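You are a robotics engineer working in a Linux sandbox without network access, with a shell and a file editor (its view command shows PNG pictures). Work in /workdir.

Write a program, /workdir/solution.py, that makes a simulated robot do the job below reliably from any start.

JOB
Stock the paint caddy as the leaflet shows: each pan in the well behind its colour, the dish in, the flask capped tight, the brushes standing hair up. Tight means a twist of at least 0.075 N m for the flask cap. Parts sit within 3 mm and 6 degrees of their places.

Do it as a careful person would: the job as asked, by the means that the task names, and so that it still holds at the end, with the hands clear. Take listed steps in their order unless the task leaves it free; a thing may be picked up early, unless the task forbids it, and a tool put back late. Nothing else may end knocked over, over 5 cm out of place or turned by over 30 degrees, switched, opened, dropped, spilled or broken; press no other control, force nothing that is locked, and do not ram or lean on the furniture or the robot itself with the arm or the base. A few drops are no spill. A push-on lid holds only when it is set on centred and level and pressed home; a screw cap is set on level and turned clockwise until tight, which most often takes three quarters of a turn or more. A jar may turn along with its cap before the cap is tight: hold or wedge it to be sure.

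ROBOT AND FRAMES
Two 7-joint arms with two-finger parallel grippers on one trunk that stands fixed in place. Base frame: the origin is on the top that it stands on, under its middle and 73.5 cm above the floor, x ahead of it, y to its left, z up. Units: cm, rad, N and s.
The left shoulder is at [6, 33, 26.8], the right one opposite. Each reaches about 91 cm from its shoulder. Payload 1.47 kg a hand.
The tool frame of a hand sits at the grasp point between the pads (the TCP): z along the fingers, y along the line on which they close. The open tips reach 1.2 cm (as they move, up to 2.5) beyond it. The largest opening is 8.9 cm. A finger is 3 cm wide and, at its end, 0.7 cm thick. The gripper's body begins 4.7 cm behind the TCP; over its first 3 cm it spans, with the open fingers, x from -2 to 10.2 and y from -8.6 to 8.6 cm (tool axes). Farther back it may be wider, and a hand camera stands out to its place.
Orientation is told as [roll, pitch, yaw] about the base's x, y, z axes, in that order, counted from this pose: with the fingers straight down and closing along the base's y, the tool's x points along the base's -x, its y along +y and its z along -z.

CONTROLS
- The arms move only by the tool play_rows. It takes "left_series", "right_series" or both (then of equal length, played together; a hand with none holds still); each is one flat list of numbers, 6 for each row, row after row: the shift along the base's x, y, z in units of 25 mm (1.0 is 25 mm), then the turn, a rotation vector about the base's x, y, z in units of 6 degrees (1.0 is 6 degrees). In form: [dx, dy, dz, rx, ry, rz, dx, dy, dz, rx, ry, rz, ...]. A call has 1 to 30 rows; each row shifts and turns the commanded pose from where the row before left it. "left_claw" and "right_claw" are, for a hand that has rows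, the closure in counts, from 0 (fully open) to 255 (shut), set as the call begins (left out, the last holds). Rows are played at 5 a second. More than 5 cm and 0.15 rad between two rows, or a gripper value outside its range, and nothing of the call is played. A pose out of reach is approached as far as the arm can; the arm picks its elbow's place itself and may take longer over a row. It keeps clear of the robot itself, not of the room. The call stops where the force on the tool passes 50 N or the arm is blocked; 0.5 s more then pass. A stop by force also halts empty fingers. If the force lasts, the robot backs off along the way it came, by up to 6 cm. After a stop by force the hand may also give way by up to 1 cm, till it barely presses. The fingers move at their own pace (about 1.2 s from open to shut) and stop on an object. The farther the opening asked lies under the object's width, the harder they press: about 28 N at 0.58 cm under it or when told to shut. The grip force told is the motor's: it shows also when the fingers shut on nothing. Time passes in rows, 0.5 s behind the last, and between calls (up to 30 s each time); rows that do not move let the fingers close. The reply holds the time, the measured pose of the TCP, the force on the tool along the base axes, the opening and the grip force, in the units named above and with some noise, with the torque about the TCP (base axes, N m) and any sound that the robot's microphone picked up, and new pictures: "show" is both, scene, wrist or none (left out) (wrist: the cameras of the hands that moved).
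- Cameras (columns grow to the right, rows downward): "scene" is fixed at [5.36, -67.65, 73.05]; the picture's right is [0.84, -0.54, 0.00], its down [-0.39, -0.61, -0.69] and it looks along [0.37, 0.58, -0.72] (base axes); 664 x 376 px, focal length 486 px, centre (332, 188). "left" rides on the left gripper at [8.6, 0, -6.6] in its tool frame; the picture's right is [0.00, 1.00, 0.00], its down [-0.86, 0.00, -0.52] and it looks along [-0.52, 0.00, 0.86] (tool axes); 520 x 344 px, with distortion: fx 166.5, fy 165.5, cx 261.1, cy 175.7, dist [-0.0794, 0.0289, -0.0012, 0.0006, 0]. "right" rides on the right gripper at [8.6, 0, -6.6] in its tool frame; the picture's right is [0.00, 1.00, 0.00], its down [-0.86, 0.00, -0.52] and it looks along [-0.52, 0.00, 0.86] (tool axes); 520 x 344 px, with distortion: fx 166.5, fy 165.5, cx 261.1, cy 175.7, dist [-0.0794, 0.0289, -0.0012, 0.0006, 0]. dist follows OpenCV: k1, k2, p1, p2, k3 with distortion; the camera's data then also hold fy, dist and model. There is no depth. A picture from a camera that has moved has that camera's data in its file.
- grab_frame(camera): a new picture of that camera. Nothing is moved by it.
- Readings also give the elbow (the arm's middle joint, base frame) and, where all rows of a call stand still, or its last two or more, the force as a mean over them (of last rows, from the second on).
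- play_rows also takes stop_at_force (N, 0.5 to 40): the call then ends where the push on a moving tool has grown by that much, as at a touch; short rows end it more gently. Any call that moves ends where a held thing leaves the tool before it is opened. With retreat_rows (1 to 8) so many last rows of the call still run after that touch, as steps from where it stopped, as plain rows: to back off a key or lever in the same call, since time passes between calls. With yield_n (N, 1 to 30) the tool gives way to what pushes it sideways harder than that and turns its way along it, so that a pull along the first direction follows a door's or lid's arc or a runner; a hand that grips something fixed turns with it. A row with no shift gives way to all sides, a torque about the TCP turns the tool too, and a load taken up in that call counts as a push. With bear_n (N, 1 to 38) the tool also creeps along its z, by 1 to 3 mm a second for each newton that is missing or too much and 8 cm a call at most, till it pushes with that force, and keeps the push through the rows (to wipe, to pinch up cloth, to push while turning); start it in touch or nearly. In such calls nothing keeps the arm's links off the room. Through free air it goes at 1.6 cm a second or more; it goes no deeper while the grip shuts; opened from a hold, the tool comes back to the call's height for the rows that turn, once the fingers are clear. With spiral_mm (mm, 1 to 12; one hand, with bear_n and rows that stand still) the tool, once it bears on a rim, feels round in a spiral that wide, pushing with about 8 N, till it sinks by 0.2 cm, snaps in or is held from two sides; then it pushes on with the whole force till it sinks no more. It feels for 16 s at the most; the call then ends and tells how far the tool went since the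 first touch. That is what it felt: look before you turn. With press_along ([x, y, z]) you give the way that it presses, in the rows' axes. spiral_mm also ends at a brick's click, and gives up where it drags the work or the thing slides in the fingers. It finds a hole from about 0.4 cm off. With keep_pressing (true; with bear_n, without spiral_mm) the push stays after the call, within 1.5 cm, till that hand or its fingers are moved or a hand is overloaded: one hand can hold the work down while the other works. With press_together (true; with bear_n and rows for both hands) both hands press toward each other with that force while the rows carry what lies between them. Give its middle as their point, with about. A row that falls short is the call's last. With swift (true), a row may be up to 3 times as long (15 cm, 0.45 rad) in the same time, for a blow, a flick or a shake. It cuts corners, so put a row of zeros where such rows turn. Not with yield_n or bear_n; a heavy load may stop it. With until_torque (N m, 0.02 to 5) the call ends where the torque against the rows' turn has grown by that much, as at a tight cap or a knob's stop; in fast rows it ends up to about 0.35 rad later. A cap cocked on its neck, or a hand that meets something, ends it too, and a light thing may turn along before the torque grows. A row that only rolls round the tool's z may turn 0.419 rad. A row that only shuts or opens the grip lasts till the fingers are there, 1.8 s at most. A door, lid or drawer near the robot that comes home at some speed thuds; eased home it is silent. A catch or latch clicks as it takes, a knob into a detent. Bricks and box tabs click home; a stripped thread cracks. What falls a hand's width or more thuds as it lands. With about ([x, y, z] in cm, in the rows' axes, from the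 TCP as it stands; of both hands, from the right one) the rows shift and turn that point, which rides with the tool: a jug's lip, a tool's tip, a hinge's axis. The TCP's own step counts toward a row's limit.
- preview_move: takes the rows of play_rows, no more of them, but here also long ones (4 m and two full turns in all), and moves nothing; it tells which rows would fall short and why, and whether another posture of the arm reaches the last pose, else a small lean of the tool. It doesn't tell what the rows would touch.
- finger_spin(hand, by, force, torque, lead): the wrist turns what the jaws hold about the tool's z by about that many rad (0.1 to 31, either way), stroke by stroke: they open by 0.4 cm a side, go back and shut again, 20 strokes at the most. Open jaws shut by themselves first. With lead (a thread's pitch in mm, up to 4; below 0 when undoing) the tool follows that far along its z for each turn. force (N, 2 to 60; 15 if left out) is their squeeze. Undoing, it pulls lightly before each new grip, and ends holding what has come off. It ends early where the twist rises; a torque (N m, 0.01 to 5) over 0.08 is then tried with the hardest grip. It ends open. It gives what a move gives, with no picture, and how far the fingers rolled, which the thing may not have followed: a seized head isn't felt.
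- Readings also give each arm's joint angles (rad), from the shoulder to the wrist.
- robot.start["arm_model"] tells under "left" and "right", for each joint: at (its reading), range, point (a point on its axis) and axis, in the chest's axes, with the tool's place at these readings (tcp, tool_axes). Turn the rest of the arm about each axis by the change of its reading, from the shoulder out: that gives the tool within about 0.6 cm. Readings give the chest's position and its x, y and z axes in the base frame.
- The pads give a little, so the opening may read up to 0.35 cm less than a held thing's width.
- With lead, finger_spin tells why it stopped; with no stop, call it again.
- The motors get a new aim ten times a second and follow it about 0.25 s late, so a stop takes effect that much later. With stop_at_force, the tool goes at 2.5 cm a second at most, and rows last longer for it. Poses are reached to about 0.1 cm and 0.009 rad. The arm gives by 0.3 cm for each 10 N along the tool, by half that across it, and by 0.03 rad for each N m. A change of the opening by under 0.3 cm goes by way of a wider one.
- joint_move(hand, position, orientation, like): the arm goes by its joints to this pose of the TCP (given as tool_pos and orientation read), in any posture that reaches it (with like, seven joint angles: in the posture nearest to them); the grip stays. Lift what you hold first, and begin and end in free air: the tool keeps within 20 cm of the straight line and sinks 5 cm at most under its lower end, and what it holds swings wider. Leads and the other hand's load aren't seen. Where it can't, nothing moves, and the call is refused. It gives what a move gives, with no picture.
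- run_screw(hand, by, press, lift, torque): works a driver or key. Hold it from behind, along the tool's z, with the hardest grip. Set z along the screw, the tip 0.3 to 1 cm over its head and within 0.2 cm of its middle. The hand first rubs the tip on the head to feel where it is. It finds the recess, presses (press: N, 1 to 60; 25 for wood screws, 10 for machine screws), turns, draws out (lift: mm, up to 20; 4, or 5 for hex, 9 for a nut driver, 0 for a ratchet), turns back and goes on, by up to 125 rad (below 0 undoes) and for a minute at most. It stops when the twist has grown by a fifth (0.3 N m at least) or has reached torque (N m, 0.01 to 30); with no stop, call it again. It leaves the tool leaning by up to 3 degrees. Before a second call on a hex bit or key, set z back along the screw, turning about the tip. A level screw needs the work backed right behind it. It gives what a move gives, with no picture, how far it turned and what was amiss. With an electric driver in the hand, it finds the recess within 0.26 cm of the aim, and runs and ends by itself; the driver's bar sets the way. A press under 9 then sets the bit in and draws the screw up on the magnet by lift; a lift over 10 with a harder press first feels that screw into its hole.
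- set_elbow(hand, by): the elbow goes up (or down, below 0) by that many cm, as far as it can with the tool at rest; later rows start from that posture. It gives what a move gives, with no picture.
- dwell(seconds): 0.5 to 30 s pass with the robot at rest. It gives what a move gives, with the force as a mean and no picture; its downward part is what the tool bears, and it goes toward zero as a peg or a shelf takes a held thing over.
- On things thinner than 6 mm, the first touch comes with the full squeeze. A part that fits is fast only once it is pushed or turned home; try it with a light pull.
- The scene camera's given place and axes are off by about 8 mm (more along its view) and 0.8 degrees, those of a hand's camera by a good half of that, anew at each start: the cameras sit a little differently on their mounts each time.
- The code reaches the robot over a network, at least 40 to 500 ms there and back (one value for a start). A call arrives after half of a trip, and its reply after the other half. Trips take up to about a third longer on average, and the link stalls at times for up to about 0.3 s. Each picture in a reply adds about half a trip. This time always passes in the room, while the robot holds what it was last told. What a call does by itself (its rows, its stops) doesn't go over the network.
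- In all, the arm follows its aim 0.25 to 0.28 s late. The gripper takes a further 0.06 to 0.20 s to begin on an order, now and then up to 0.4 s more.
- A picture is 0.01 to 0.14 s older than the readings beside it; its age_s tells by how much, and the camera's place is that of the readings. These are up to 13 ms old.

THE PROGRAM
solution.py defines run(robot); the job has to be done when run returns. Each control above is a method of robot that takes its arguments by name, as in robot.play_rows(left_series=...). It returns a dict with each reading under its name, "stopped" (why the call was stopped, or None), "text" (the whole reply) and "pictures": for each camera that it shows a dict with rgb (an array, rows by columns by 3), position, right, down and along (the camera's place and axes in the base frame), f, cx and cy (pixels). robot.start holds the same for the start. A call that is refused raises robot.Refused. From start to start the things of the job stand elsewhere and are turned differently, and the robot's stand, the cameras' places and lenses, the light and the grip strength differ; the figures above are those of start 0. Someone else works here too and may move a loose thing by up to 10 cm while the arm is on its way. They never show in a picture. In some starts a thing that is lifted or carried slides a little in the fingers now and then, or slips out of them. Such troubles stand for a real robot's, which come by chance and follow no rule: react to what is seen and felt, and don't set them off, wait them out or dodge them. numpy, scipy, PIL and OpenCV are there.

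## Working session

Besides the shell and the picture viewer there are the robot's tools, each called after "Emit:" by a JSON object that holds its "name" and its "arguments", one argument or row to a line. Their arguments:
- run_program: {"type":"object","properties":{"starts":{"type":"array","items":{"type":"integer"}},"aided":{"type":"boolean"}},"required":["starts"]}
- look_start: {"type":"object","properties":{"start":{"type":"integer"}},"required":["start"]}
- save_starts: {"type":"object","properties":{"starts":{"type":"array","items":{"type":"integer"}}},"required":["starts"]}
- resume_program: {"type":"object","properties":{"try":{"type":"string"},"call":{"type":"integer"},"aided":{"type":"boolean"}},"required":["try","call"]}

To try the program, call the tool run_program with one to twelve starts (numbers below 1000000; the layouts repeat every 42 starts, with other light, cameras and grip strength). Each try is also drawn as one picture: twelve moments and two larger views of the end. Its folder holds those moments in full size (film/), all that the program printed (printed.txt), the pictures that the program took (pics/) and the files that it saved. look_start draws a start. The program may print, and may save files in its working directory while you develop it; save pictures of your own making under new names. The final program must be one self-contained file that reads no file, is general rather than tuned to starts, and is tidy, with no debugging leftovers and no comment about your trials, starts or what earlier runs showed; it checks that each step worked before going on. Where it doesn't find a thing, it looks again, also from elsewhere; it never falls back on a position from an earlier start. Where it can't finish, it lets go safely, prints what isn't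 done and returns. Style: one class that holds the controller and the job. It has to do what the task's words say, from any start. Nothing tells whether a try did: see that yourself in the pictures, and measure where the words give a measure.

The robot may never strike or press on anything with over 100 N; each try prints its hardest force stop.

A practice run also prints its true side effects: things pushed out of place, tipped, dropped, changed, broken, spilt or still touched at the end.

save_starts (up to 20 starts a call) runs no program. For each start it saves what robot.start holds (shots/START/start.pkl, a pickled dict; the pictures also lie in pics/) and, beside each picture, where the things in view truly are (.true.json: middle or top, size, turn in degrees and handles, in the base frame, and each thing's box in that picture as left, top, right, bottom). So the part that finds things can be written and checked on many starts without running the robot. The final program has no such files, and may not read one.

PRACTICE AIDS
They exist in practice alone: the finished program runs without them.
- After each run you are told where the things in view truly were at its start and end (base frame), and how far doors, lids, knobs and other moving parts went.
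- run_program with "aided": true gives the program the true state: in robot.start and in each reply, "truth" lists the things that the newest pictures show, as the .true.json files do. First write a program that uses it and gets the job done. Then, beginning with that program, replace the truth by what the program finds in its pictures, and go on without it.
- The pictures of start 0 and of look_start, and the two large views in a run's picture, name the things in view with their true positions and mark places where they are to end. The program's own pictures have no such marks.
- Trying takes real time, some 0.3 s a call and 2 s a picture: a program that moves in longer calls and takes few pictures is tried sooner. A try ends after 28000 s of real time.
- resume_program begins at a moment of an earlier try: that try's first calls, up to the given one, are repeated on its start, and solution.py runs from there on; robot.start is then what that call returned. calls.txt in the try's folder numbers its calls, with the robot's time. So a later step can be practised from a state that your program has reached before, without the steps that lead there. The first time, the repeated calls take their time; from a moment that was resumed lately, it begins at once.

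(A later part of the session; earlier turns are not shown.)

```bash
cd /workdir; cat src/30_search.py src/35_grasp.py
```

```text
# ---------------------------------------------------------------- searching the table

MAP_STEP, DIRECTIONS = 0.15, 12


def map_grid(middle=(31, -19), half_x=31, half_y=59):
    """Points of a map of the table, in rows along x."""
    x, y = np.meshgrid(np.arange(-half_x, half_x, MAP_STEP), np.arange(-half_y, half_y, MAP_STEP))
    return np.dstack([x + middle[0], y + middle[1], 0 * x])


def edge_maps(views, grid):
    """For each of the directions, how well the views agree on an edge at each point of a level grid."""
    angles = np.arange(DIRECTIONS, dtype=np.float32) * np.pi / DIRECTIONS
    total, weights = np.zeros((DIRECTIONS, *grid.shape[:2]), np.float32), np.full(grid.shape[:2], 0.15, np.float32)
    for view in views:
        pixels = np.float32(project(view, grid))
        shown = is_free(view, pixels)
        per_y, per_x = (slope[shown] for slope in np.gradient(pixels, axis=(0, 1)))
        weight = np.minimum(abs(per_x[:, 0] * per_y[:, 1] - per_x[:, 1] * per_y[:, 0]), 1.5)
        weight *= unit(view.pose[:3, 3] - grid[shown])[:, 2] ** 2
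        tensor = edge_tensor(view, pixels[shown])
        for layer, angle in zip(total, angles):
            normals = unit(np.cos(angle) * per_x + np.sin(angle) * per_y)[:, ::-1] * np.float32([1, -1])
            layer[shown] += weight * edge_match(tensor, normals)
        weights[shown] += weight
    return total / weights


def outline_peaks(maps, ring, yaws, allowed):
    """The cells at which an outline lies best on the edge maps, the best first, each with the outline's yaw."""
    flat, margin = solid(block(ring, 0, 0.1)), int(length(ring).max() / MAP_STEP) + 2
    points, sides = (values[flat.points[:, 2] == 0, :2] for values in (flat.points, flat.along))
    padded, (rows, columns) = np.pad(maps, ((0, 0), (margin, margin), (margin, margin))), allowed.shape
    best, best_yaw = np.zeros((2, rows, columns), np.float32)
    for yaw in yaws:
        cells = np.round(points @ turn(yaw)[:2, :2].T / MAP_STEP).astype(int) + margin
        directions = np.round((heading(sides.T) + yaw) * DIRECTIONS / np.pi).astype(int) % DIRECTIONS
        score = sum(padded[k, i:i + rows, j:j + columns] for k, (j, i) in zip(directions, cells)) / len(points)
        best_yaw[score > best], best = yaw, np.maximum(best, score * allowed)
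    peaks = np.argwhere((best == cv2.dilate(best, np.ones((13, 13)))) & (best > 0.12))
    return [(cell, float(best_yaw[cell])) for cell in sorted(map(tuple, peaks), key=lambda cell: -best[cell])]


def find_leaflets(views):
    """Poses of the leaflets that lean at the back, found by the step to white along their feet."""
    step, rises, weights = 0.25, 0, 0.5
    for view in views:
        patch, valid = plane_patch(view, frame((53, -10, 0)), 16, 70, step)
        level = np.log(np.maximum(patch.mean(2), view.table.mean()) + 10)
        valid = valid[:, 4:] & valid[:, :-4] & (view.pose[0, 3] < 50)
        rises, weights = rises + (level[:, 4:] - level[:, :-4]).clip(-0.1, 0.35) * valid, weights + valid
    rise, leaflets = np.float32(rises / weights), []
    x, y = np.meshgrid(*[np.arange(-84, 85) * step] * 2)
    yaws = np.radians(np.arange(-24, 25, 1.5))
    lines = [np.float32(np.maximum(1 - abs(x * np.cos(yaw) + y * np.sin(yaw)) / step, 0) * (np.hypot(x, y) < 21))
             for yaw in yaws]
    scores = np.array([cv2.filter2D(rise, -1, line / line.sum(), borderType=cv2.BORDER_CONSTANT) for line in lines])
    scores[:, :, :28] = 0
    while scores.max() > 0.12:
        number, row, column = np.unravel_index(scores.argmax(), scores.shape)
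        leaflets.append(frame((37.5 + column * step, row * step - 80, 0), turn(yaws[number])))
        scores[:, max(row - 150, 0):row + 150] = 0
    return leaflets


def nearest_views(views, point, count=4):
    """The views that show a point from nearest by."""
    shown = [view for view in views if is_free(view, project(view, point)[None])[0]]
    return sorted(shown, key=lambda view: length(view.pose[:3, 3] - point))[:count]


def colour_miss(views, thing, pose, screens=()):
    """How far the colours at a pose are from the thing's own."""
    misses = []
    for points, colour, side in thing.patches:
        seen, points = [], apply(pose, points)
        for view in views:
            shown, facing = in_sight(view, points, screens), unit(view.pose[:3, 3] - points[0]) @ pose[:3, 2]
            if shown.mean() > 0.3 and (side == 0 or side * facing > 0.3):
                seen.append(colour_traits(np.median(sample(view.rgb, project(view, points[shown])), 0), view.table))
        if seen:
            misses.append(colour_gap(np.median(seen, 0), colour))
    return np.mean(misses) if misses else 9.0


def refine(views, thing, pose, screens=(), rise=1e-3, lean=1e-3):
    """A thing's pose fitted to the views; rise and lean tell how unsure its height and its tilt are."""
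    def pose_of(values):
        return nudged(pose, thing.middle, values[:3], values[3:])

    return pose_of(fit_shape(views, thing.shape, pose_of, (0.5, 0.5, rise, lean, lean, 0.2), screens))


def fit_hold(view, thing, hold, anchor, sideways):
    """Where a thing now sits between the jaws: closing shifts it sideways, carrying lets it sink and pivot.

    One camera cannot tell how far the thing is along its line of sight, so that part of the fit is left out.
    """
    closing, start = view.tool[:3, 1], view.tool @ hold
    ways = np.array([np.cross(closing, UP), -UP, unit(apply(start, anchor) - view.pose[:3, 3])])
    shifts = np.outer(np.arange(-24, 25) / 20, ways[0]) if sideways else np.outer(np.arange(-4, 20) / 20, ways[1])
    start = scan_shape([view], thing.shape, [start], shifts, toll=0.15)

    def pose_of(values):
        return nudged(start, anchor, values[:3] @ ways, values[3] * closing)

    spreads = (0.3, 1e-3, 0.3, 0.01) if sideways else (0.02, 0.3, 0.3, 0.01)
    pose = pose_of(fit_shape([view], thing.shape, pose_of, spreads) * (1, 1, 0, 1))
    if thing.kind == "brush":
        poses = [nudged(view.tool @ hold, anchor, spin=pivot * closing) for pivot in (0, *np.arange(-20, 21) / 50)]
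        slipped = scan_shape([view], thing.shape, poses, shift_grid(0.9, 0.075)[:, :2] @ ways[:2], toll=0.03)
        pose = slipped if score_gain([view], thing.shape, slipped, pose) > 0.12 else pose
    return inverse(view.tool) @ pose


def fit_tilt(views, thing, pose, screens):
    """The pose of a thing that lies aslant, if that suits the views much better than the level pose."""
    shifts = 0.15 * np.array(list(itertools.product(range(-2, 3), range(-2, 3), range(-4, 5))))
    level_axes, aslant = [axis for axis in pose[:3, :3].T if abs(axis[2]) < 0.5], pose
    for axis in level_axes * 2:
        poses = [nudged(aslant, thing.middle, spin=angle * axis) for angle in (0, *np.linspace(-0.4, 0.4, 17))]
        aslant = scan_shape(views, thing.shape, poses, shifts, screens, toll=0.02)
    aslant = refine(views, thing, aslant, screens, rise=0.3, lean=0.05)
    return aslant if score_gain(views, thing.shape, aslant, pose, screens) > 0.08 and aslant[2, 3] > -0.3 else pose


def fit_perch(views, thing, seat, screens):
    """The pose of a thing that is caught on its seat's rim or tipped over in it, if the views favour that."""
    perches = [frame(thing.sink * UP, turn(yaw)) for yaw in (-0.15, 0.15)]
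    for yaw in np.arange(8) * np.pi / 4:
        side = turn(yaw)[:, 0]
        reach = (thing.shape.corners @ side).max()
        perches.append(nudged(frame(), -reach * side, 0.2 * side, np.cross(side, UP) * thing.sink / 2 / reach))
    tipped = [grounded(thing.shape, frame(axes=turn(0, tilt)) @ frame(-thing.middle))
              for tilt in np.outer((-1, 1), np.linspace(0.55, ON_SIDE, 7)).ravel()]
    level, perch, tipped = (scan_shape(views, thing.shape, seat @ np.array(poses), shift_grid(0.15, 0.075), screens)
                            for poses in ([frame()], perches, tipped))
    if thing.kind == "dish":
        fitted = refine(views, thing, perch, screens, rise=0.3, lean=0.1)
        return fitted if lean_of(fitted) > 0.06 and score_gain(views, thing.shape, fitted, level, screens) > 0 else seat
    for pose, least_gain in ((tipped, 0.0 if len(views) > 2 else 0.065), (perch, 0.065)):
        if score_gain(views, thing.shape, pose, level, screens) > least_gain:
            return refine(views, thing, pose, screens, rise=0.3, lean=0.1)
    return seat


def rough_poses(views, thing, tilt, grid, allowed, count):
    """Poses at which the outline of a thing that is tipped over by tilt shows on a level grid, with their views."""
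    body, on_side = thing.shape.piece_corners[0], tilt == ON_SIDE
    lying = grounded(thing.shape, frame(axes=turn(0, tilt)) @ frame(-(body.min(0) + body.max(0)) / 2))
    (ring, height), span, half = thing.shape.top, 2 * np.pi / thing.turns, np.ptp(body, axis=0) / 2
    if on_side:
        ring, height, span = outline(half[2], half[1]), lying[2, 3] + half[0] * (thing.turns < 12), np.pi
    yaws = np.arange(0, span, 0.25 / length(ring).max() if span > 1 else 1)
    for cell, yaw in outline_peaks(edge_maps(views, grid + height * UP), ring, yaws, allowed)[:count]:
        near = nearest_views(views, grid[cell])
        for flip in (0, np.pi)[:1 + on_side] if len(near) > 1 else ():
            pose = frame(grid[cell], turn(yaw + flip)) @ lying
            slides = np.arange(-half[2] / 2, half[2] / 2, 0.15)[:, None] * pose[:3, 2]
            yield (scan_shape(near, thing.shape, [pose], slides) if on_side else pose), near


def identify(views, things, rests, screens, centre):
    """Which of the things, all of one shape, the views show: pairs of a thing and its pose.

    Each rest is a way to lie: a tilt, a grid, its allowed points and a toll for being unlikely.
    Far from the centre of the work a match has to be better.
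    """
    sort, found = things[0], []
    for tilt, grid, allowed, toll in rests:
        for pose, near in rough_poses(views, sort, tilt, grid, allowed, 20 if sort.kind in ("pan", "brush") else 5):
            if min(colour_miss(near, thing, pose, screens) for thing in things) < 0.7:
                pose = refine(near, sort, pose, screens, rise=0.3 if tilt == ON_SIDE else 1e-3)
                remoteness = max(length(pose[:2, 3] - centre[:2]) - 40, 0)
                found.append((pose, near, toll + 0.01 * remoteness - shape_score(near, sort.shape, pose, screens)))
    middles = np.array([apply(pose, sort.middle)[:2] for pose, _, _ in found])
    costs, poses = np.zeros((len(things), len(found) + len(things))), {}
    for (i, thing), (middle, (pose, near, cost)) in itertools.product(enumerate(things), zip(middles, found)):
        cell, cost = (i, np.argmax(length(middles - middle) < 1)), cost + 0.7 * colour_miss(near, thing, pose, screens)
        if cost < costs[cell]:
            costs[cell], poses[cell] = cost, pose
    return [(things[i], poses[i, j]) for i, j in zip(*linear_sum_assignment(costs)) if (i, j) in poses]


# ---------------------------------------------------------------- grasps

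PITCHES = (0, 0.3, -0.3, 0.5, -0.5, 0.62, 0.75, 0.9, 1.07)
RELEASE_ROOM, STAND_OFF = 0.8, 3.5


def pitch_cost(pitch):
    return abs(pitch) + 1.5 * pitch ** 2


def closing_lines(thing):
    """The lines along which the jaws can close on a thing as it lies: direction, width, twist and cost.

    A twist is a turn of the jaws against the line, which they take out as they close.
    """
    axes = thing.pose[:3, :3]
    if len(thing.widths) == 2:
        oblong, twists = thing.widths[0] > thing.widths[1], (0, 0.3, -0.3, 0.6, -0.6, 0.9, -0.9)
        lines = [(side * axes[:, 1], thing.widths[0], twist, 8 * abs(twist))
                 for side in (1, -1) for twist in twists[:3]]
        lines += [(side * axes[:, 0], thing.widths[1], twist, oblong + 3 * abs(twist))
                  for side in (1, -1) for twist in twists[:7 if oblong else 3]]
    elif abs(axes[2, 2]) > 0.99:
        lines = [(axes @ turn(yaw)[:, 1], thing.widths[0], 0, 0) for yaw in np.arange(12) * np.pi / 6]
    else:
        lines = [(side * unit(np.cross(UP, axes[:, 2])), thing.widths[0], 0, 0) for side in (1, -1)]
    return [(line, width, twist, cost + 4 * abs(line[2])) for line, width, twist, cost in lines if abs(line[2]) < 0.5]


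def list_grasps(thing):
    """Ways to take hold of a thing as it lies. Upright, deep, centred and widely opened ones cost least.

    A grasp is exact unless it twists across the thing's longest side, where friction may keep it askew.
    """
    grasps, offsets = [], (0, 0.5, -0.5, 1, -1, 1.3, -1.3)[:7 if thing.kind == "pan" else 3]
    top = apply(thing.pose, thing.shape.corners)[:, 2].max()
    for (line, width, twist, cost), (rank, anchor) in itertools.product(closing_lines(thing), enumerate(thing.anchors)):
        yaw = heading(line) - np.pi / 2 + twist
        squaring = np.cross(line, turn(yaw)[:, 1])
        squared = nudged(thing.pose, anchor, spin=unit(squaring) * np.arcsin(length(squaring)))
        point = apply(thing.pose, anchor)
        depths = [depth for depth in (0.95, 0.62, 0.25, 0, -0.3) if depth < point[2]]
        for pitch, depth, offset in itertools.product(PITCHES, depths, offsets):
            lead = np.clip(2.2 * pitch, -1.05, 1.05) + offset
            stance = grasp_stance(point - depth * UP, pitch, yaw, width, lead)
            bite = tip_reach(width) - apply(inverse(tool_frame(stance)), (*point[:2], top))[2]
            total = cost + 0.4 * rank + pitch_cost(pitch) + 1.5 * abs(offset) - 1.5 * depth + 10 * max(0.5 - bite, 0)
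            grasps += [SimpleNamespace(cost=total + extra, stance=stance, squared=squared, anchor=anchor, width=width,
                                       opening=round(width + room + 2.8 * length(squaring), 1),
                                       exact=twist == 0 or width < max(thing.widths))
                       for room, extra in ((1.4, 0), (0.7, 0.4))]
    return grasps
```

```bash
cd /workdir; cat src/40_ctrl.py src/50_see.py
```

```text
# ---------------------------------------------------------------- the controller and the job

class CaddyStocker:
    """The controller of both arms, and the job."""

    def __init__(self, robot):
        self.robot, self.readings = robot, robot.start
        chest = frame(robot.start["chest position"], np.transpose(robot.start["chest axes"]))
        self.arms = {hand: SimpleNamespace(
            chest=chest, base=apply(chest, model["point"][0])[:2], side=np.sign(model["axis"][0][2]),
            points=np.array(model["point"]), axes=unit(np.array(model["axis"])), angles=np.array(model["at"]),
            limits=np.array(model["range"]), tool=frame(model["tcp"], np.transpose(model["tool_axes"])),
            mount=np.zeros(6), aim=self.tool(hand), settled=1, load=None, grasp=None, hold=None)
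            for hand, model in robot.start["arm_model"].items()}
        self.things, self.caddy, self.leaflets = list_things(), None, []
        self.bare_places, self.failed_stances, self.strains, self.cap_is_tight = [], [], {}, False

    # ------------------------------------------------------------ moving

    def tool(self, hand):
        roll, pitch, yaw = self.readings[hand + "_orientation"]
        return frame(self.readings[hand + "_tool_pos"], turn(yaw, pitch, roll) @ FINGERS_DOWN)

    def opening(self, hand):
        return self.readings[hand + "_gripper_width"]

    def holds(self, hand, thing):
        """Whether the jaws stand about as far apart as the thing is wide, one way or another."""
        return max(min(thing.widths) - 0.45, min(thing.widths) / 3) < self.opening(hand) < length(thing.widths) + 0.25

    def stance(self, hand):
        return stance_of(self.arms[hand].aim)

    def polar(self, hand, stance):
        """A stance counted about the arm's base."""
        offset = stance[:2] - self.arms[hand].base
        return np.r_[length(offset), heading(offset), stance[2:4], (stance[4] - heading(offset)) % (2 * np.pi)]

    def from_polar(self, hand, polar):
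        radius, bearing, z, pitch, yaw = polar
        return np.r_[self.arms[hand].base + radius * turn(bearing)[:2, 0], z, pitch, bearing + yaw]

    def take_reply(self, hand, reply, aim=None):
        """Note the readings, the commanded pose and a load that has slipped; tells whether the hand is at its aim.

        The commanded pose starts anew at the tool after a call that was cut short.
        """
        self.readings, arm = reply, self.arms[hand]
        tool, whole = self.tool(hand), aim is not None and not reply["stopped"]
        if whole:
            shift, spin = (tool - aim)[:3, 3], spin_of(tool[:3, :3] @ aim[:3, :3].T)
            whole = length(shift) < 0.5 and length(spin) < 0.03
        arm.settled = min(arm.settled + 1, 5) if whole else 1
        arm.aim = nudged(aim, (0, 0, 0), shift / arm.settled, spin / arm.settled) if whole else tool
        if arm.load and not self.holds(hand, arm.load):
            arm.load.last_place, arm.load = (arm.load.last_place + tool[:3, 3]) / 2, None
            return False
        if arm.load:
            arm.load.last_place = apply(tool @ arm.hold, arm.load.middle)
        return whole

    def play(self, hand, stances, **options):
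        """One call with a row for each stance; tells whether the hand got to the last one."""
        poses = [self.arms[hand].aim] + [tool_frame(stance) for stance in stances]
        rows = [np.r_[(after - before)[:3, 3] / 2.5, np.degrees(spin_of(after[:3, :3] @ before[:3, :3].T)) / 6]
                for before, after in zip(poses, poses[1:])]
        reply = self.robot.play_rows(**{hand + "_series": np.ravel(rows).tolist()}, **options)
        return self.take_reply(hand, reply, None if "bear_n" in options else poses[-1])

    def move(self, hand, stances, step=3.0, **options):
        """Move straight through the stances; tells whether the hand got to the last one."""
        way = subdivide([self.stance(hand), *stances], step, 0.13)
        return all(self.play(hand, way[first:first + 24], **options) for first in range(0, len(way), 24))

    def grip(self, hand, opening):
        claw = int(np.clip(round((FULL_OPENING - opening) / OPENING_PER_COUNT), 0, 255))
        self.readings = self.robot.play_rows(**{hand + "_series": [0.0] * 12, hand + "_claw": claw})

    def fixtures(self):
        """Shapes and poses of the robot's columns, the leaflets and the caddy, which may be all but touched."""
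        return ([(COLUMN, frame((*arm.base, 0))) for arm in self.arms.values()] + [(POLE, frame())]
                + [(LEAFLET, pose) for pose in self.leaflets]
                + ([] if self.caddy is None else [(CADDY, self.caddy @ frame(-0.2 * UP))]))

    def missing(self):
        """The things that are neither at a known place nor in a hand."""
        return [thing for thing in self.things
                if thing.pose is None and all(thing is not arm.load for arm in self.arms.values())]

    def obstacles(self, without=None):
        """Shapes and poses of all that is in the way; a brush that was lost from sight may stand in its hole."""
        known = [(thing.shape, thing.pose) for thing in self.things if thing.pose is not None and thing is not without]
        return self.fixtures() + known + [(thing.shape, self.seat(thing)) for thing in self.missing()
                                          if thing.kind == "brush" and thing.last_place is not None]

    def gap(self, shape, pose, without=None):
        """How much room a shape has at a pose."""
        corners = apply(pose, shape.corners)
        gap, low, high = corners[:, 2].min() + 0.2, corners.min(0) - 3, corners.max(0) + 3
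        for other, other_pose in self.obstacles(without):
            bounds = apply(other_pose, other.corners)
            if gap > 0 and (bounds.min(0) < high).all() and (low < bounds.max(0)).all():
                gap = min(gap, gap_between(shape, pose, other, other_pose))
        return gap

    def is_clear(self, hand, poses, room, opening=None):
        """Whether the hand and its load have that much room at all the poses."""
        arm = self.arms[hand]
        parts = [(hand_shape(round(opening or self.opening(hand), 1)), np.eye(4))]
        parts += [(arm.load.shape, arm.hold)] if arm.load else []
        return all(self.gap(shape, pose @ hold) > room for pose in poses for shape, hold in parts)

    def way_up(self, hand, stance, height):
        """The way from a stance up to a height and out to where the elbow can stand upright, and that posture."""
        polar = np.maximum(self.polar(hand, stance), (BESIDE_COLUMN, -np.inf, height, -np.inf, -np.inf))
        top = self.from_polar(hand, polar)
        for radius in np.arange(max(polar[0], 24), max(polar[0], 40) + 1, 2):
            gate = self.from_polar(hand, np.r_[radius, polar[1:]])
            angles, play = upright_posture(self.arms[hand], gate)
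            if play > 0.15:
                return [top, gate], angles
        return [top], None

    def swing(self, hand, stance):
        """Go to a stance by the joints, with the elbow upright; tells whether the robot found a way."""
        try:
            reply = self.robot.joint_move(hand=hand, position=stance[:3].tolist(),
                                          orientation=[0.0, float(stance[3]), float(wrap(stance[4]))],
                                          like=upright_posture(self.arms[hand], stance)[0].tolist())
        except self.robot.Refused:
            return False
        self.arms[hand].settled = 5
        self.take_reply(hand, reply, tool_frame(stance))
        return True

    def travel(self, hand, target, opening=None):
        """Go up as far as need be, across and gently down to the target; tells whether the hand got there."""
        arm, load = self.arms[hand], self.arms[hand].load
        for height in TRANSIT_HEIGHTS[hand] + np.arange(0, 19, 3):
            leaving, _ = self.way_up(hand, self.stance(hand), height)
            arriving, angles = self.way_up(hand, target, height)
            if angles is None:
                return False
            legs = [stance for leg in (leaving, arriving) for stance in subdivide(leg, 2.0, 1.0)]
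            self.move(hand, leaving if self.is_clear(hand, map(tool_frame, legs), 0.2) else leaving[:1])
            if arm.load is not load:
                return False
            if opening is not None and abs(opening - self.opening(hand)) > 0.15:
                self.grip(hand, opening)
            now = np.array(self.readings[hand + "_joint angles"])
            arc = [arm_chain(arm, now + share * (angles - now))[0] for share in np.linspace(0.1, 0.9, 13)]
            if self.is_clear(hand, map(tool_frame, legs), 0.2) and self.is_clear(hand, arc, 1.5):
                break
        if not self.swing(hand, arriving[-1]):
            _, bearing, _, _, yaw = (self.polar(hand, self.stance(hand)) + self.polar(hand, target)) / 2
            self.move(hand, self.way_up(hand, self.stance(hand), 24)[0])
            if not (self.swing(hand, self.from_polar(hand, (36, bearing, 26, 0, yaw))) and arm.load is load
                    and self.swing(hand, self.way_up(hand, target, 24)[0][-1])):
                return False
        if arm.load is not load or self.readings["stopped"]:
            return False
        way = [self.stance(hand), np.r_[arriving[0][:2], self.stance(hand)[2], target[3:]], target]
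        return all(length((end - start)[:3]) < 0.2 or self.move(hand, [end], stop_at_force=10)
                   for start, end in zip(way, way[1:]))

    def park(self, hand):
        target = self.from_polar(hand, PARKS[hand])
        if length((self.stance(hand) - target)[:3]) > 2:
            self.travel(hand, target, FULL_OPENING)

    def make_way(self, hand):
        """Park the hand that is not this one."""
        self.park(HANDS[1 - HANDS.index(hand)])

    # ------------------------------------------------------------ seeing

    def look(self, hand):
        picture = self.robot.grab_frame(camera=hand)["pictures"][hand]
        return make_view(picture, self.arms[hand].mount, self.opening(hand))

    def look_from(self, hand, polars):
        """Views from these stances, or from higher up and nearer to the arm where there is no room."""
        self.make_way(hand)
        arm, views = self.arms[hand], []
        for radius, bearing, z, pitch, yaw in polars:
            for step in np.arange(0, 16, 2):
                stance = self.from_polar(hand, (max(radius - step, min(radius, 30)), bearing, z + step, pitch, yaw))
                if self.elbow_room(hand, stance) > 3 and self.is_clear(hand, [tool_frame(stance)], 2, FULL_OPENING):
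                    break
            self.travel(hand, stance, None if arm.load else FULL_OPENING)
            views.append(self.look(hand))
        return views

    def look_around(self, hand, point):
        """Views of a point from four sides, at two slants, from above whatever may stand there."""
        radius, bearing = self.polar(hand, np.r_[point[:3], 0, 0])[:2]
        lowest, polars = 0 if self.on_caddy(point) else TRANSIT_HEIGHTS[hand], []
        if any(thing.kind == "brush" and thing.done for thing in self.things):
            lowest = ABOVE_BRUSHES
        for outward, across, z, pitch, yaw in ROUND_VIEWS:
            reach = np.clip(radius + outward, 28, 52)
            polars.append((reach, bearing + across / reach, max(z, lowest), pitch, yaw))
        return self.look_from(hand, polars)

    def screens(self, without=None):
        """The hulls of the caddy and of the things, which may hide one another."""
        return placed_hulls(CADDY, self.caddy) + [
            hull for thing in self.things if thing.pose is not None and thing is not without
            for hull in placed_hulls(thing.shape, thing.pose)]

    def seat(self, thing):
        return self.caddy @ thing.seat

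    def is_vacant(self, seat):
        return all(thing.pose is None or length((thing.pose - seat)[:3, 3]) > 1 for thing in self.things)

    def on_caddy(self, points):
        return (abs(apply(inverse(self.caddy), points)[..., :2]) < CADDY.corners.max(0)[:2]).all(-1)

    def note(self, thing, pose):
        """Take down where a thing is, or with None that this is not known, and whether it is done."""
        thing.pose, thing.done = pose, False
        if pose is not None:
            thing.last_place = apply(pose, thing.middle)
            thing.done = misfit(thing, pose, self.seat(thing)) < 0.1 and (thing.kind != "cap" or self.cap_is_tight)

    def move_caddy(self, pose):
        """Take down a new pose of the caddy and of all that is on it."""
        riders = [thing for thing in self.things if thing.pose is not None and self.on_caddy(thing.last_place)]
        change, self.caddy = pose @ inverse(self.caddy), pose
        for thing in riders:
            self.note(thing, change @ thing.pose)

    def find_caddy(self, hand, calibrate=False):
        """Fit the caddy, and if asked the hand's camera, to the caddy's marks; returns the views, if they agree."""
        arm, place = self.arms[hand], self.caddy[:3, 3]
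        for attempt in range(4):
            views = self.look_around(hand, place)
            for anew in (False, True):
                caddy, mount = spot_caddy(views) if anew else self.caddy, np.zeros(6) if calibrate else None
                for reach in (1.3, 0.6, 0.3):
                    caddy, mount, agreeing, expected = fit_caddy(views, caddy, reach, mount)
                if agreeing >= max(24 if calibrate else 10, expected / 4):
                    self.move_caddy(caddy)
                    arm.mount = mount if calibrate else arm.mount
                    return views
            place = spot_caddy(views + (self.look_from(hand, SURVEYS[hand]) if attempt else []))[:3, 3]
        return []

    def track_caddy(self, views, load=()):
        """Tells whether the caddy is still about where it was, by its marks, which it follows, or by its outline."""
        screens = [*self.screens(), *load]
        caddy, _, agreeing, expected = fit_caddy(views, self.caddy, 0.5, screens=screens)
        if agreeing >= max(3, expected / 3):
            self.move_caddy(caddy)
            return True
        return expected < 12 and shape_score(views, CADDY, self.caddy, screens[1:]) > (0.3 if agreeing else 0.5)

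    def find_things(self, views, grid, anyhow):
        """Place those of the missing things that the views show over a grid, lying as usual or else anyhow."""
        for _, group in itertools.groupby(self.missing(), lambda thing: id(thing.shape)):
            group, rests = list(group), []
            tilts, floors = (ways[:None if anyhow else 1] for ways in WAYS_TO_LIE[group[0].kind])
            for floor in floors:
                allowed = self.on_caddy(grid) == (floor >= CADDY_TOP)
                for hull in (hull for shape, pose in self.obstacles() for hull in placed_hulls(shape, pose)):
                    allowed[allowed] = outside(hull, grid[allowed] + (floor + 0.5) * UP)
                rests += [(tilt, grid + floor * UP, allowed, 0.17 + 0.08 * anyhow + 0.05 * (tilt != tilts[0]))
                          for tilt in tilts]
            for thing, pose in identify(views, group, rests, self.screens(), self.caddy[:3, 3]):
                near = nearest_views(views, apply(pose, thing.middle))
                self.note(thing, fit_tilt(near, thing, pose, self.screens()) if anyhow else pose)

    def survey(self):
        """Find the caddy, calibrate both cameras on it and find the rest; tells whether the caddy was found."""
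        views = self.look_from("right", SURVEYS["right"])
        self.caddy = spot_caddy(views)
        close = self.find_caddy("right", calibrate=True)
        if not close:
            return False
        for view in views:
            remount(view, self.arms["right"].mount)
        views += close
        self.leaflets = find_leaflets(views)
        close = self.find_caddy("left", calibrate=True)
        if close:
            views += close + self.look_from("left", SURVEYS["left"])
            self.leaflets = find_leaflets(views)
        self.find_things(views, map_grid(), anyhow=False)
        self.bare_places = [thing.last_place[:2] for thing in self.things
                            if thing.pose is not None and thing.kind != "brush"]
        return True

    def find_again(self, views, thing):
        """The thing's pose in views from close by, or None if it is not about where it should be."""
        screens, yaws = self.screens(thing), (0, *np.arange(-4, 5) / 10) if thing.turns < 12 else (0,)
        poses = [nudged(thing.pose, thing.middle, spin=yaw * UP) for yaw in yaws]
        pose = refine(views, thing, scan_shape(views, thing.shape, poses, shift_grid(0.6, 0.1), screens, 0.05), screens)
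        shown = shape_score(views, thing.shape, pose, screens) > 0.2 and colour_miss(views, thing, pose, screens) < 0.5
        return pose if shown else None

    def find_in_seat(self, views, thing, seat):
        """The seat if the views show the thing in it, its pose if it is caught on the rim there, or else None.

        A brush may lean in its hole, and the clear flask has but faint edges.
        """
        screens, pose = self.screens(thing), seat
        if thing.kind == "brush":
            poses = [nudged(seat, UP, spin=lean) for lean in shift_grid(0.08, 0.01)]
            pose = scan_shape(views, thing.shape, poses, np.zeros((1, 3)), screens)
        merit = shape_score(views, thing.shape, pose, screens) - 0.3 * colour_miss(views, thing, pose, screens)
        if merit < {"flask": 0.0, "brush": 0.22}.get(thing.kind, 0.14) + 0.06 * (not thing.done):
            return None
        return fit_perch(views, thing, seat, screens) if thing.kind in ("pan", "dish") else seat

    def review(self, spot=None):
        """Look around a spot, or over the whole table, and take down anew where the caddy and the things there are."""
        hand = "right" if spot is not None and spot[1] < 5 else "left"
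        if spot is None:
            views = self.look_from("right", SURVEYS["right"]) + self.look_from("left", SURVEYS["left"])
        else:
            views = self.look_around(hand, spot)
        if not self.track_caddy(views):
            views += self.find_caddy(hand)
        for thing in self.things:
            close = spot is not None and thing.pose is not None and length((thing.last_place - spot)[:2]) < 14
            near = nearest_views(views, thing.last_place) if close else []
            if len(near) > 1 and self.on_caddy(thing.last_place):
                self.note(thing, self.find_in_seat(near, thing, thing.pose) if thing.done else None)
            elif len(near) > 1:
                self.note(thing, self.find_again(near, thing))
        for thing in self.missing():
            for seat in (self.seat(other) for other in (thing, *self.things) if other.shape is thing.shape):
                near = nearest_views(views, apply(seat, thing.middle))
                if thing.pose is None and len(near) > 1 and self.is_vacant(seat):
                    self.note(thing, self.find_in_seat(near, thing, seat))
        self.find_things(views, map_grid() if spot is None else map_grid(spot, 17, 17), anyhow=True)

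    def persist(self, thing):
        """Count one more try at a thing; tells whether there is patience and time left for it."""
        thing.patience -= 1
        return thing.patience >= 0 and self.readings["t"] < self.robot.start["t"] + TIME_LIMIT

    def search(self, thing):
        """Look for a thing where it was last, on the caddy, over the whole table and round about, till it is found."""
        last = self.caddy[:3, 3] if thing.last_place is None else thing.last_place
        round_about = [last + turn(yaw) @ (10, 10, 0) for yaw in np.arange(4) * np.pi / 2]
        for spot in (last, self.caddy[:3, 3], None, *round_about):
            if thing.pose is None and self.persist(thing):
                self.review(spot)
```

```bash
cd /workdir; cat src/60_plan.py src/70_handle.py src/99_run.py
```

```text
    # ------------------------------------------------------------ planning

    def elbow_room(self, hand, stance):
        """How far a stance keeps out of the zone around the other arm's base."""
        return min(length(stance[:2] - arm.base) for other, arm in self.arms.items() if other != hand) - 22

    def strain(self, hand, stance, openings, without=None):
        """A cost for standing there, at these openings, with cramped fingers and joints; infinite if it will not do.

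        A hand that has its load already makes do with less room than was planned for.
        """
        pose = tool_frame(stance)
        least_gap, least_play = (0.1, -0.05) if self.arms[hand].load else (0.25, -0.02)
        key = (hand, openings, without is None, *np.round(pose[:3], 2).ravel())
        if key not in self.strains:
            self.strains[key], room = np.inf, self.elbow_room(hand, stance)
            failed = any(other == hand and length((stance - bad)[:3]) < 1.5 and length(wrap((stance - bad)[3:])) < 0.1
                         for other, bad in self.failed_stances)
            gap = -1 if failed or room < 0 else 3
            for opening in openings:
                gap = min(gap, self.gap(hand_shape(opening), pose, without)) if gap > least_gap else gap
            play = upright_posture(self.arms[hand], stance)[1] if gap > least_gap else -1
            if play > least_play and self.way_up(hand, stance, TRANSIT_HEIGHTS[hand])[1] is not None:
                self.strains[key] = (1.5 * max(0.7 - gap, 0) + 15 * max(0.12 - play, 0) + 0.5 * max(4 - room, 0)
                                     + 0.03 * (self.polar(hand, stance)[4] - np.pi) ** 2)
        return self.strains[key]

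    def free_place(self, hand, thing):
        """The place on the table, among those where things stood, with the most room for a hand."""
        area = cv2.convexHull(np.float32(self.bare_places or [self.caddy[:2, 3]]))
        places = [np.array([x, y]) for x in np.arange(16, 46, 1.5) for y in np.arange(-70, 20, 1.5)
                  if cv2.pointPolygonTest(area, (x, y), True) > -1.5]
        edges = np.vstack([apply(pose, shape.points)[:, :2] for shape, pose in self.obstacles(thing)])

        def merit(place):
            radii = {name: length(place - arm.base) for name, arm in self.arms.items()}
            room = -99 if self.on_caddy(np.r_[place, 0]) else min(length(edges - place).min(), 9)
            return room - 0.5 * max(28 - min(radii.values()), 0) - 0.05 * max(radii[hand], 35)

        return max(places, key=merit)

    def goals(self, thing, grasp, place):
        """Poses that a held thing can be given, with costs: in its seat, or else at a place on the table.

        There it may stand upright or lie on its side, which is half the way up from its head.
        """
        if place is None:
            seat = self.seat(thing) @ frame(UP * THREAD_LENGTH * (thing.kind == "cap"))
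            return [(0, seat @ frame(axes=turn(yaw))) for yaw in np.arange(thing.turns) * 2 * np.pi / thing.turns]
        goals, line = [], tool_frame(grasp.stance)[:3, 1] @ grasp.squared[:3, :3]
        for quarter, yaw in itertools.product((0, 1, -1), np.arange(12) * np.pi / 6):
            goal = frame((*place, 0), turn(yaw) @ spun(quarter * ON_SIDE * line)) @ frame(-thing.middle)
            if bool(quarter) == (thing.kind == "brush") or (quarter and grasp.squared[2, 2] < -0.5):
                goals.append((3.0 * abs(quarter), grounded(thing.shape, goal)))
        return goals

    def best_setting(self, hand, thing, grasp, hold, place):
        """The cost, the goal and the stance with which a held thing is best set down, or None."""
        ways, (shut, opened) = [], np.round((grasp.width, grasp.width + RELEASE_ROOM), 1)
        for cost, goal in self.goals(thing, grasp, place):
            stance = stance_of(goal @ inverse(hold))
            if not (0.6 if place is None and thing.kind == "brush" else -0.7) < stance[3] < 1.45:
                continue
            fall = max(0.15 - apply(tool_frame(stance), hand_shape(opened).corners)[:, 2].min(), 0)
            if fall < 0.8 and (place is None or self.gap(thing.shape, frame(UP) @ goal, thing) > 1):
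                stance, goal = raised(stance, fall), frame(fall * UP) @ goal
                cost += pitch_cost(stance[3]) + 3 * fall + self.strain(hand, stance, (shut, opened), thing)
                ways += [(cost, goal, stance)] if np.isfinite(cost) else []
        return min(ways, key=lambda way: way[0], default=None)

    def plan(self, thing):
        """The best hand and grasp to bring a thing to its seat or else to a free place, and that place; or None."""
        self.strains = {}
        handy = "left" if thing.kind == "brush" else "right"
        ways = [(grasp.cost + 3 * (hand != handy), hand, grasp) for grasp in list_grasps(thing) for hand in HANDS]
        ways.sort(key=lambda way: way[0])
        best, free = (np.inf, None), self.free_place(handy, thing)
        staged = thing.pose[2, 2] > 0.9 and length(thing.pose[:2, 3] - free) < 2
        for place, detour in ((None, 0), (free, 6))[:1 if staged else 2]:
            for cost, hand, grasp in ways:
                if cost + detour > best[0] - (3 if thing.kind == "brush" and not detour else 1):
                    break
                if not grasp.exact and place is None:
                    continue
                cost += detour + self.strain(hand, grasp.stance, (grasp.opening,))
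                if cost < best[0] - 0.5:
                    hold = inverse(tool_frame(grasp.stance)) @ grasp.squared
                    setting = self.best_setting(hand, thing, grasp, hold, place)
                    if setting and cost + setting[0] < best[0]:
                        best = (cost + setting[0], (hand, grasp, place))
        return best[1]

    # ------------------------------------------------------------ handling

    def back_off(self, hand):
        self.move(hand, [backed(self.stance(hand), STAND_OFF)])

    def is_square(self, hand, grasp):
        """Whether the jaws lie flat on the sides that they were meant to close on."""
        return -0.45 < self.opening(hand) - grasp.width < 0.25

    def pick(self, hand, thing, grasp):
        """Look at the thing from close by, then take hold of it; tells whether it is held."""
        arm, planned = self.arms[hand], thing.pose
        self.make_way(hand)
        if not self.travel(hand, backed(grasp.stance, STAND_OFF), grasp.opening):
            self.failed_stances.append((hand, grasp.stance))
            return False
        self.note(thing, self.find_again([self.look(hand)], thing))
        if thing.pose is None:
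            return False
        stance = stance_of(thing.pose @ inverse(planned) @ tool_frame(grasp.stance))
        self.move(hand, [backed(stance, STAND_OFF - 1), stance], stop_at_force=6)
        there = length(self.tool(hand)[:3, 3] - stance[:3]) < (0.3 if self.readings["stopped"] else 0.6)
        if there:
            self.grip(hand, 0)
        if not there or not self.holds(hand, thing):
            self.failed_stances.append((hand, grasp.stance))
            self.grip(hand, grasp.opening)
            self.back_off(hand)
            return False
        if thing.kind == "cap" and thing.last_place[2] > thing.seat[2, 3]:
            self.take_reply(hand, self.robot.finger_spin(hand=hand, by=-30.0, lead=-THREAD_PITCH_MM))
            stance, self.cap_is_tight = self.stance(hand), False
        short = apply(inverse(self.tool(hand)), stance[:3]) * (1, 0, 1)
        gripped = grasp.squared if self.is_square(hand, grasp) else planned
        hold = frame(short) @ inverse(tool_frame(grasp.stance)) @ gripped
        arm.hold = fit_hold(self.look(hand), thing, hold, grasp.anchor, sideways=True)
        arm.load, arm.grasp, thing.pose = thing, grasp, None
        return True

    def lower(self, hand, stance, sink, attempt):
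        """Lower the load to a stance through a rim that is sink above it; tells whether it bears there.

        Where it stops short it is pressed. From the second attempt on it is also felt for in a spiral,
        except for a brush, which would pivot in the jaws.
        """
        arm = self.arms[hand]
        feel, highest = attempt > 0 and arm.load.kind != "brush", stance[2] + (sink * (0.3 + 0.04 * attempt) or 0.4)
        self.move(hand, [raised(stance, sink + 0.5)], stop_at_force=10)
        if not arm.load or self.move(hand, [raised(stance, -0.8)], step=0.25, stop_at_force=3):
            return False
        for options in ({}, {"spiral_mm": 4})[:1 + feel]:
            if sink and arm.load and self.tool(hand)[2, 3] > min(highest, stance[2] + 0.3):
                self.play(hand, [self.stance(hand)] * round(2 + 4 * sink), bear_n=8, press_along=[0, 0, -1], **options)
        return bool(arm.load) and self.tool(hand)[2, 3] < highest

    def put(self, hand, place):
        """Bring the load into its seat, or to a place on the table, and keep hold of it; tells whether it is there.

        After two misses the aim goes to and fro along the jaws, the way in which the load is hardest to see.
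        """
        arm, thing = self.arms[hand], self.arms[hand].load
        sink, found_at = thing.sink if place is None else 0.0, -2
        for attempt, probe in enumerate((0, 0, 0.25, -0.25, 0.5, -0.5, 0)):
            self.strains = {}
            setting = arm.load and self.best_setting(hand, thing, arm.grasp, arm.hold, place)
            if not setting:
                return False
            _, goal, stance = setting
            goal, hover = inverse(self.caddy) @ goal, raised(stance, sink + 1.5)
            change = hover - self.stance(hand)
            near = length(change[:2]) < 1.5 and length(wrap(change[3:])) < 0.2
            if not (self.move(hand, [hover]) if near else self.travel(hand, hover)):
                self.failed_stances += [(hand, stance)] if arm.load else []
                continue
            view = self.look(hand)
            arm.hold = fit_hold(view, thing, arm.hold, arm.grasp.anchor, sideways=False)
            tracked = place is not None or self.track_caddy([view], placed_hulls(thing.shape, view.tool @ arm.hold))
            if not tracked and attempt != found_at + 1:
                found_at = attempt if self.find_caddy(hand) else found_at
                continue
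            aim = frame(probe * turn(stance[4])[:, 0]) @ self.caddy @ goal @ inverse(arm.hold)
            if self.lower(hand, stance_of(aim), sink, attempt):
                return True
            self.move(hand, [raised(self.stance(hand), hover[2] - self.stance(hand)[2])])
        return False

    def let_go(self, hand):
        """Ease the jaws, so that a brush settles between them, then open them."""
        arm = self.arms[hand]
        thing, arm.load, width = arm.load, None, max(arm.grasp.width, self.opening(hand))
        if thing.kind == "brush":
            self.grip(hand, self.opening(hand) + 0.32)
        self.grip(hand, width + RELEASE_ROOM)

    def set_aside(self, hand):
        """Put the load on a free place, or else lower it where it is, and let go."""
        arm, thing = self.arms[hand], self.arms[hand].load
        staged = self.put(hand, self.free_place(hand, thing))
        if arm.load and not staged:
            self.move(hand, [raised(self.stance(hand), -self.stance(hand)[2])], stop_at_force=3)
        if arm.load:
            self.note(thing, grounded(thing.shape, self.tool(hand) @ arm.hold) if staged else None)
            self.let_go(hand)
            self.back_off(hand)

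    def tighten(self, hand, cap):
        """Screw the cap down until a fresh grip finds it tight at once; tells whether it does."""
        anchor = apply(self.seat(cap), cap.middle)
        grip = grasp_stance(anchor + (THREAD_LENGTH - 0.4) * UP, 0, self.stance(hand)[4], cap.widths[0], 0)
        self.move(hand, [grip], stop_at_force=5)
        for _ in range(4):
            reply = self.robot.finger_spin(hand=hand, by=24.0, torque=CAP_TORQUE, lead=THREAD_PITCH_MM)
            self.take_reply(hand, reply)
            if "torque" in (reply["stopped"] or "") and abs(reply["fingers rolled"]) < 0.3:
                return True
        return False

    def deliver(self, hand, direct):
        """Put the load in its seat and check it there; set it aside if it is to be or has to be grasped anew."""
        arm, thing = self.arms[hand], self.arms[hand].load
        direct = direct and self.is_square(hand, arm.grasp)
        if direct and self.put(hand, None):
            self.let_go(hand)
            if thing.kind == "cap":
                self.cap_is_tight = self.tighten(hand, thing)
            self.note(thing, self.seat(thing))
            self.back_off(hand)
            views = [self.look(hand)]
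            tracked = self.track_caddy(views)
            if not (tracked and thing.done and self.find_in_seat(views, thing, thing.pose) is thing.pose):
                self.review(thing.last_place)
        elif arm.load:
            self.set_aside(hand)
            if direct:
                self.review(self.seat(thing)[:3, 3])

    def stock(self, thing):
        """Bring one thing to its seat, trying again after what goes wrong on the way."""
        self.failed_stances = []
        while not thing.done:
            self.search(thing)
            way = self.plan(thing) if thing.pose is not None and not thing.done and self.persist(thing) else None
            if way is None:
                return
            hand, grasp, place = way
            if self.pick(hand, thing, grasp):
                self.deliver(hand, direct=place is None)
            elif thing.pose is not None:
                self.review(thing.last_place)

    def stock_step(self, things):
        """Stock the things of one step; the pans, which can upset one another, are inspected before going on."""
        for thing in things:
            self.stock(thing)
        if things[0].kind == "pan":
            self.review(self.caddy[:3, 3])
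        for thing in things:
            self.stock(thing)

    def stock_all(self):
        """Go through the leaflet's steps and inspect the caddy; what is amiss then gets a second round."""
        flask = next(thing for thing in self.things if thing.kind == "flask")
        for _ in range(2):
            for thing in self.missing():
                self.search(thing)
            for kind, step in itertools.groupby(self.things, lambda thing: thing.kind):
                if kind != "cap" or flask.done:
                    self.stock_step(list(step))
            self.review(self.caddy[:3, 3])
            if all(thing.done for thing in self.things):
                return

    def work(self):
        try:
            if self.survey():
                self.stock_all()
        except self.robot.Refused as refusal:
            print(f"The robot refused a move: {refusal}")
        for hand in HANDS:
            if self.arms[hand].load:
                self.set_aside(hand)
            self.park(hand)
        for thing in self.things:
            if not thing.done:
                wanted = "screwed on tight" if thing.kind == "cap" else "in its place"
                print(f"Not done: the {thing.name} is not {wanted}.")


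def run(robot):
    CaddyStocker(robot).work()
```

```bash
cd /workdir; ls runs/ | tail -15; ls runs/024_start175; cat runs/024_start175/printed.txt; cat tmp/pics.py; cat tmp/odd.sh; cat build.sh; sed -n 105,200p runs/024_start175/calls.txt | cut -c1-220
```

```text
023_start157
023_start159
023_start161
023_start162
023_start163
024_start165
024_start166
024_start167
024_start168
024_start170
024_start173
024_start175
024_start187
024_start191
024_start193
calls.txt
film
film.png
pics
printed.txt
solution.py
Not done: the pink pan is not in its place.
"montage of a run's saved pictures: RUN START cols numbers..."
import sys,glob,cv2,numpy as np
r,s,cols=sys.argv[1:4]; ims=[]
for n in sys.argv[4:]:
    f=glob.glob(f'/workdir/runs/{r}_start{s}/pics/{int(n):03d}_*.png')[0]
    im=cv2.imread(f)[::-1,::-1].copy(); cv2.putText(im,n,(3,14),0,.5,(0,255,255)); ims.append(im)
cols=int(cols)
while len(ims)%cols: ims.append(ims[0]*0)
cv2.imwrite('/workdir/tmp/a.png',np.vstack([np.hstack(ims[i:i+cols]) for i in range(0,len(ims),cols)]))
#!/bin/bash
# odd lines of a run
grep -E "FAILED|LOST|UNSEATED|PERCHED|UNTRACKED|REVIEW|SET ASIDE|STAGE|None|STOP|SOUND|REFUSED|PRESS|SPIRAL|CRASH|Error|Not done|END|found;" /workdir/runs/$1/printed.txt | sed 's/array(//g; s/he force on the tool changed by as muc.*//; s/np.False_/F/g; s/np.True_/T/g' | cut -c1-${2:-230}
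#!/bin/bash
# build.sh [tail files...]  -> solution.py
cd /workdir
cat src/[0-8]*.py > tmp/sol_core.py
if [ $# -eq 0 ]; then cat tmp/sol_core.py src/99_run.py > solution.py; else cat tmp/sol_core.py "$@" > solution.py; fi
python3 -c "import ast;ast.parse(open('solution.py').read())"
105 190.5 s play_rows
106 191.4 s play_rows
107 192.3 s play_rows
108 192.5 s grab_frame
109 193.8 s play_rows
110 195.4 s play_rows
111 196.9 s play_rows
112 198.6 s play_rows
113 199.8 s play_rows
114 199.9 s grab_frame
115 202.0 s play_rows
116 203.2 s play_rows
117 206.0 s joint_move
118 208.4 s play_rows
119 208.6 s grab_frame
120 210.9 s play_rows
121 212.6 s play_rows
122 212.8 s grab_frame
123 214.5 s play_rows
124 217.1 s joint_move
125 218.2 s play_rows
126 220.5 s play_rows
127 222.7 s joint_move
128 222.9 s grab_frame
129 224.2 s play_rows
130 226.8 s joint_move
131 227.0 s grab_frame
132 228.3 s play_rows
133 231.6 s joint_move
134 231.8 s grab_frame
135 233.1 s play_rows
136 234.7 s joint_move
137 234.9 s grab_frame
138 250.7 s play_rows
139 256.5 s joint_move
140 256.6 s grab_frame
141 257.9 s play_rows
142 260.6 s joint_move
143 260.7 s grab_frame
144 262.0 s play_rows
145 265.4 s joint_move
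146 265.6 s grab_frame
147 266.8 s play_rows
148 268.7 s joint_move
149 268.8 s grab_frame
150 300.0 s play_rows
151 301.9 s play_rows
152 308.7 s joint_move
153 310.9 s play_rows
154 311.1 s grab_frame
155 313.6 s play_rows
156 315.5 s play_rows
157 315.7 s grab_frame
158 317.4 s play_rows
159 321.2 s joint_move
160 324.3 s play_rows
161 324.5 s grab_frame
162 325.8 s play_rows
163 327.3 s play_rows
164 328.8 s play_rows
165 329.9 s play_rows
166 361.1 s play_rows
167 362.5 s play_rows
168 365.9 s joint_move
169 369.0 s play_rows
170 369.2 s grab_frame
171 370.9 s play_rows
172 372.8 s play_rows
173 375.9 s joint_move
174 376.1 s grab_frame
175 377.3 s play_rows
176 379.9 s joint_move
177 380.1 s grab_frame
178 381.4 s play_rows
179 384.7 s joint_move
180 384.9 s grab_frame
181 386.1 s play_rows
182 387.8 s joint_move
183 388.0 s grab_frame
184 397.6 s play_rows
185 403.4 s joint_move
186 403.6 s grab_frame
187 404.9 s play_rows
188 407.4 s joint_move
189 407.6 s grab_frame
190 408.9 s play_rows
191 412.1 s joint_move
192 412.3 s grab_frame
193 413.6 s play_rows
194 415.3 s joint_move
195 415.4 s grab_frame
196 418.6 s play_rows
197 420.3 s play_rows
198 424.8 s joint_move
199 426.3 s play_rows
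200 426.5 s grab_frame
```

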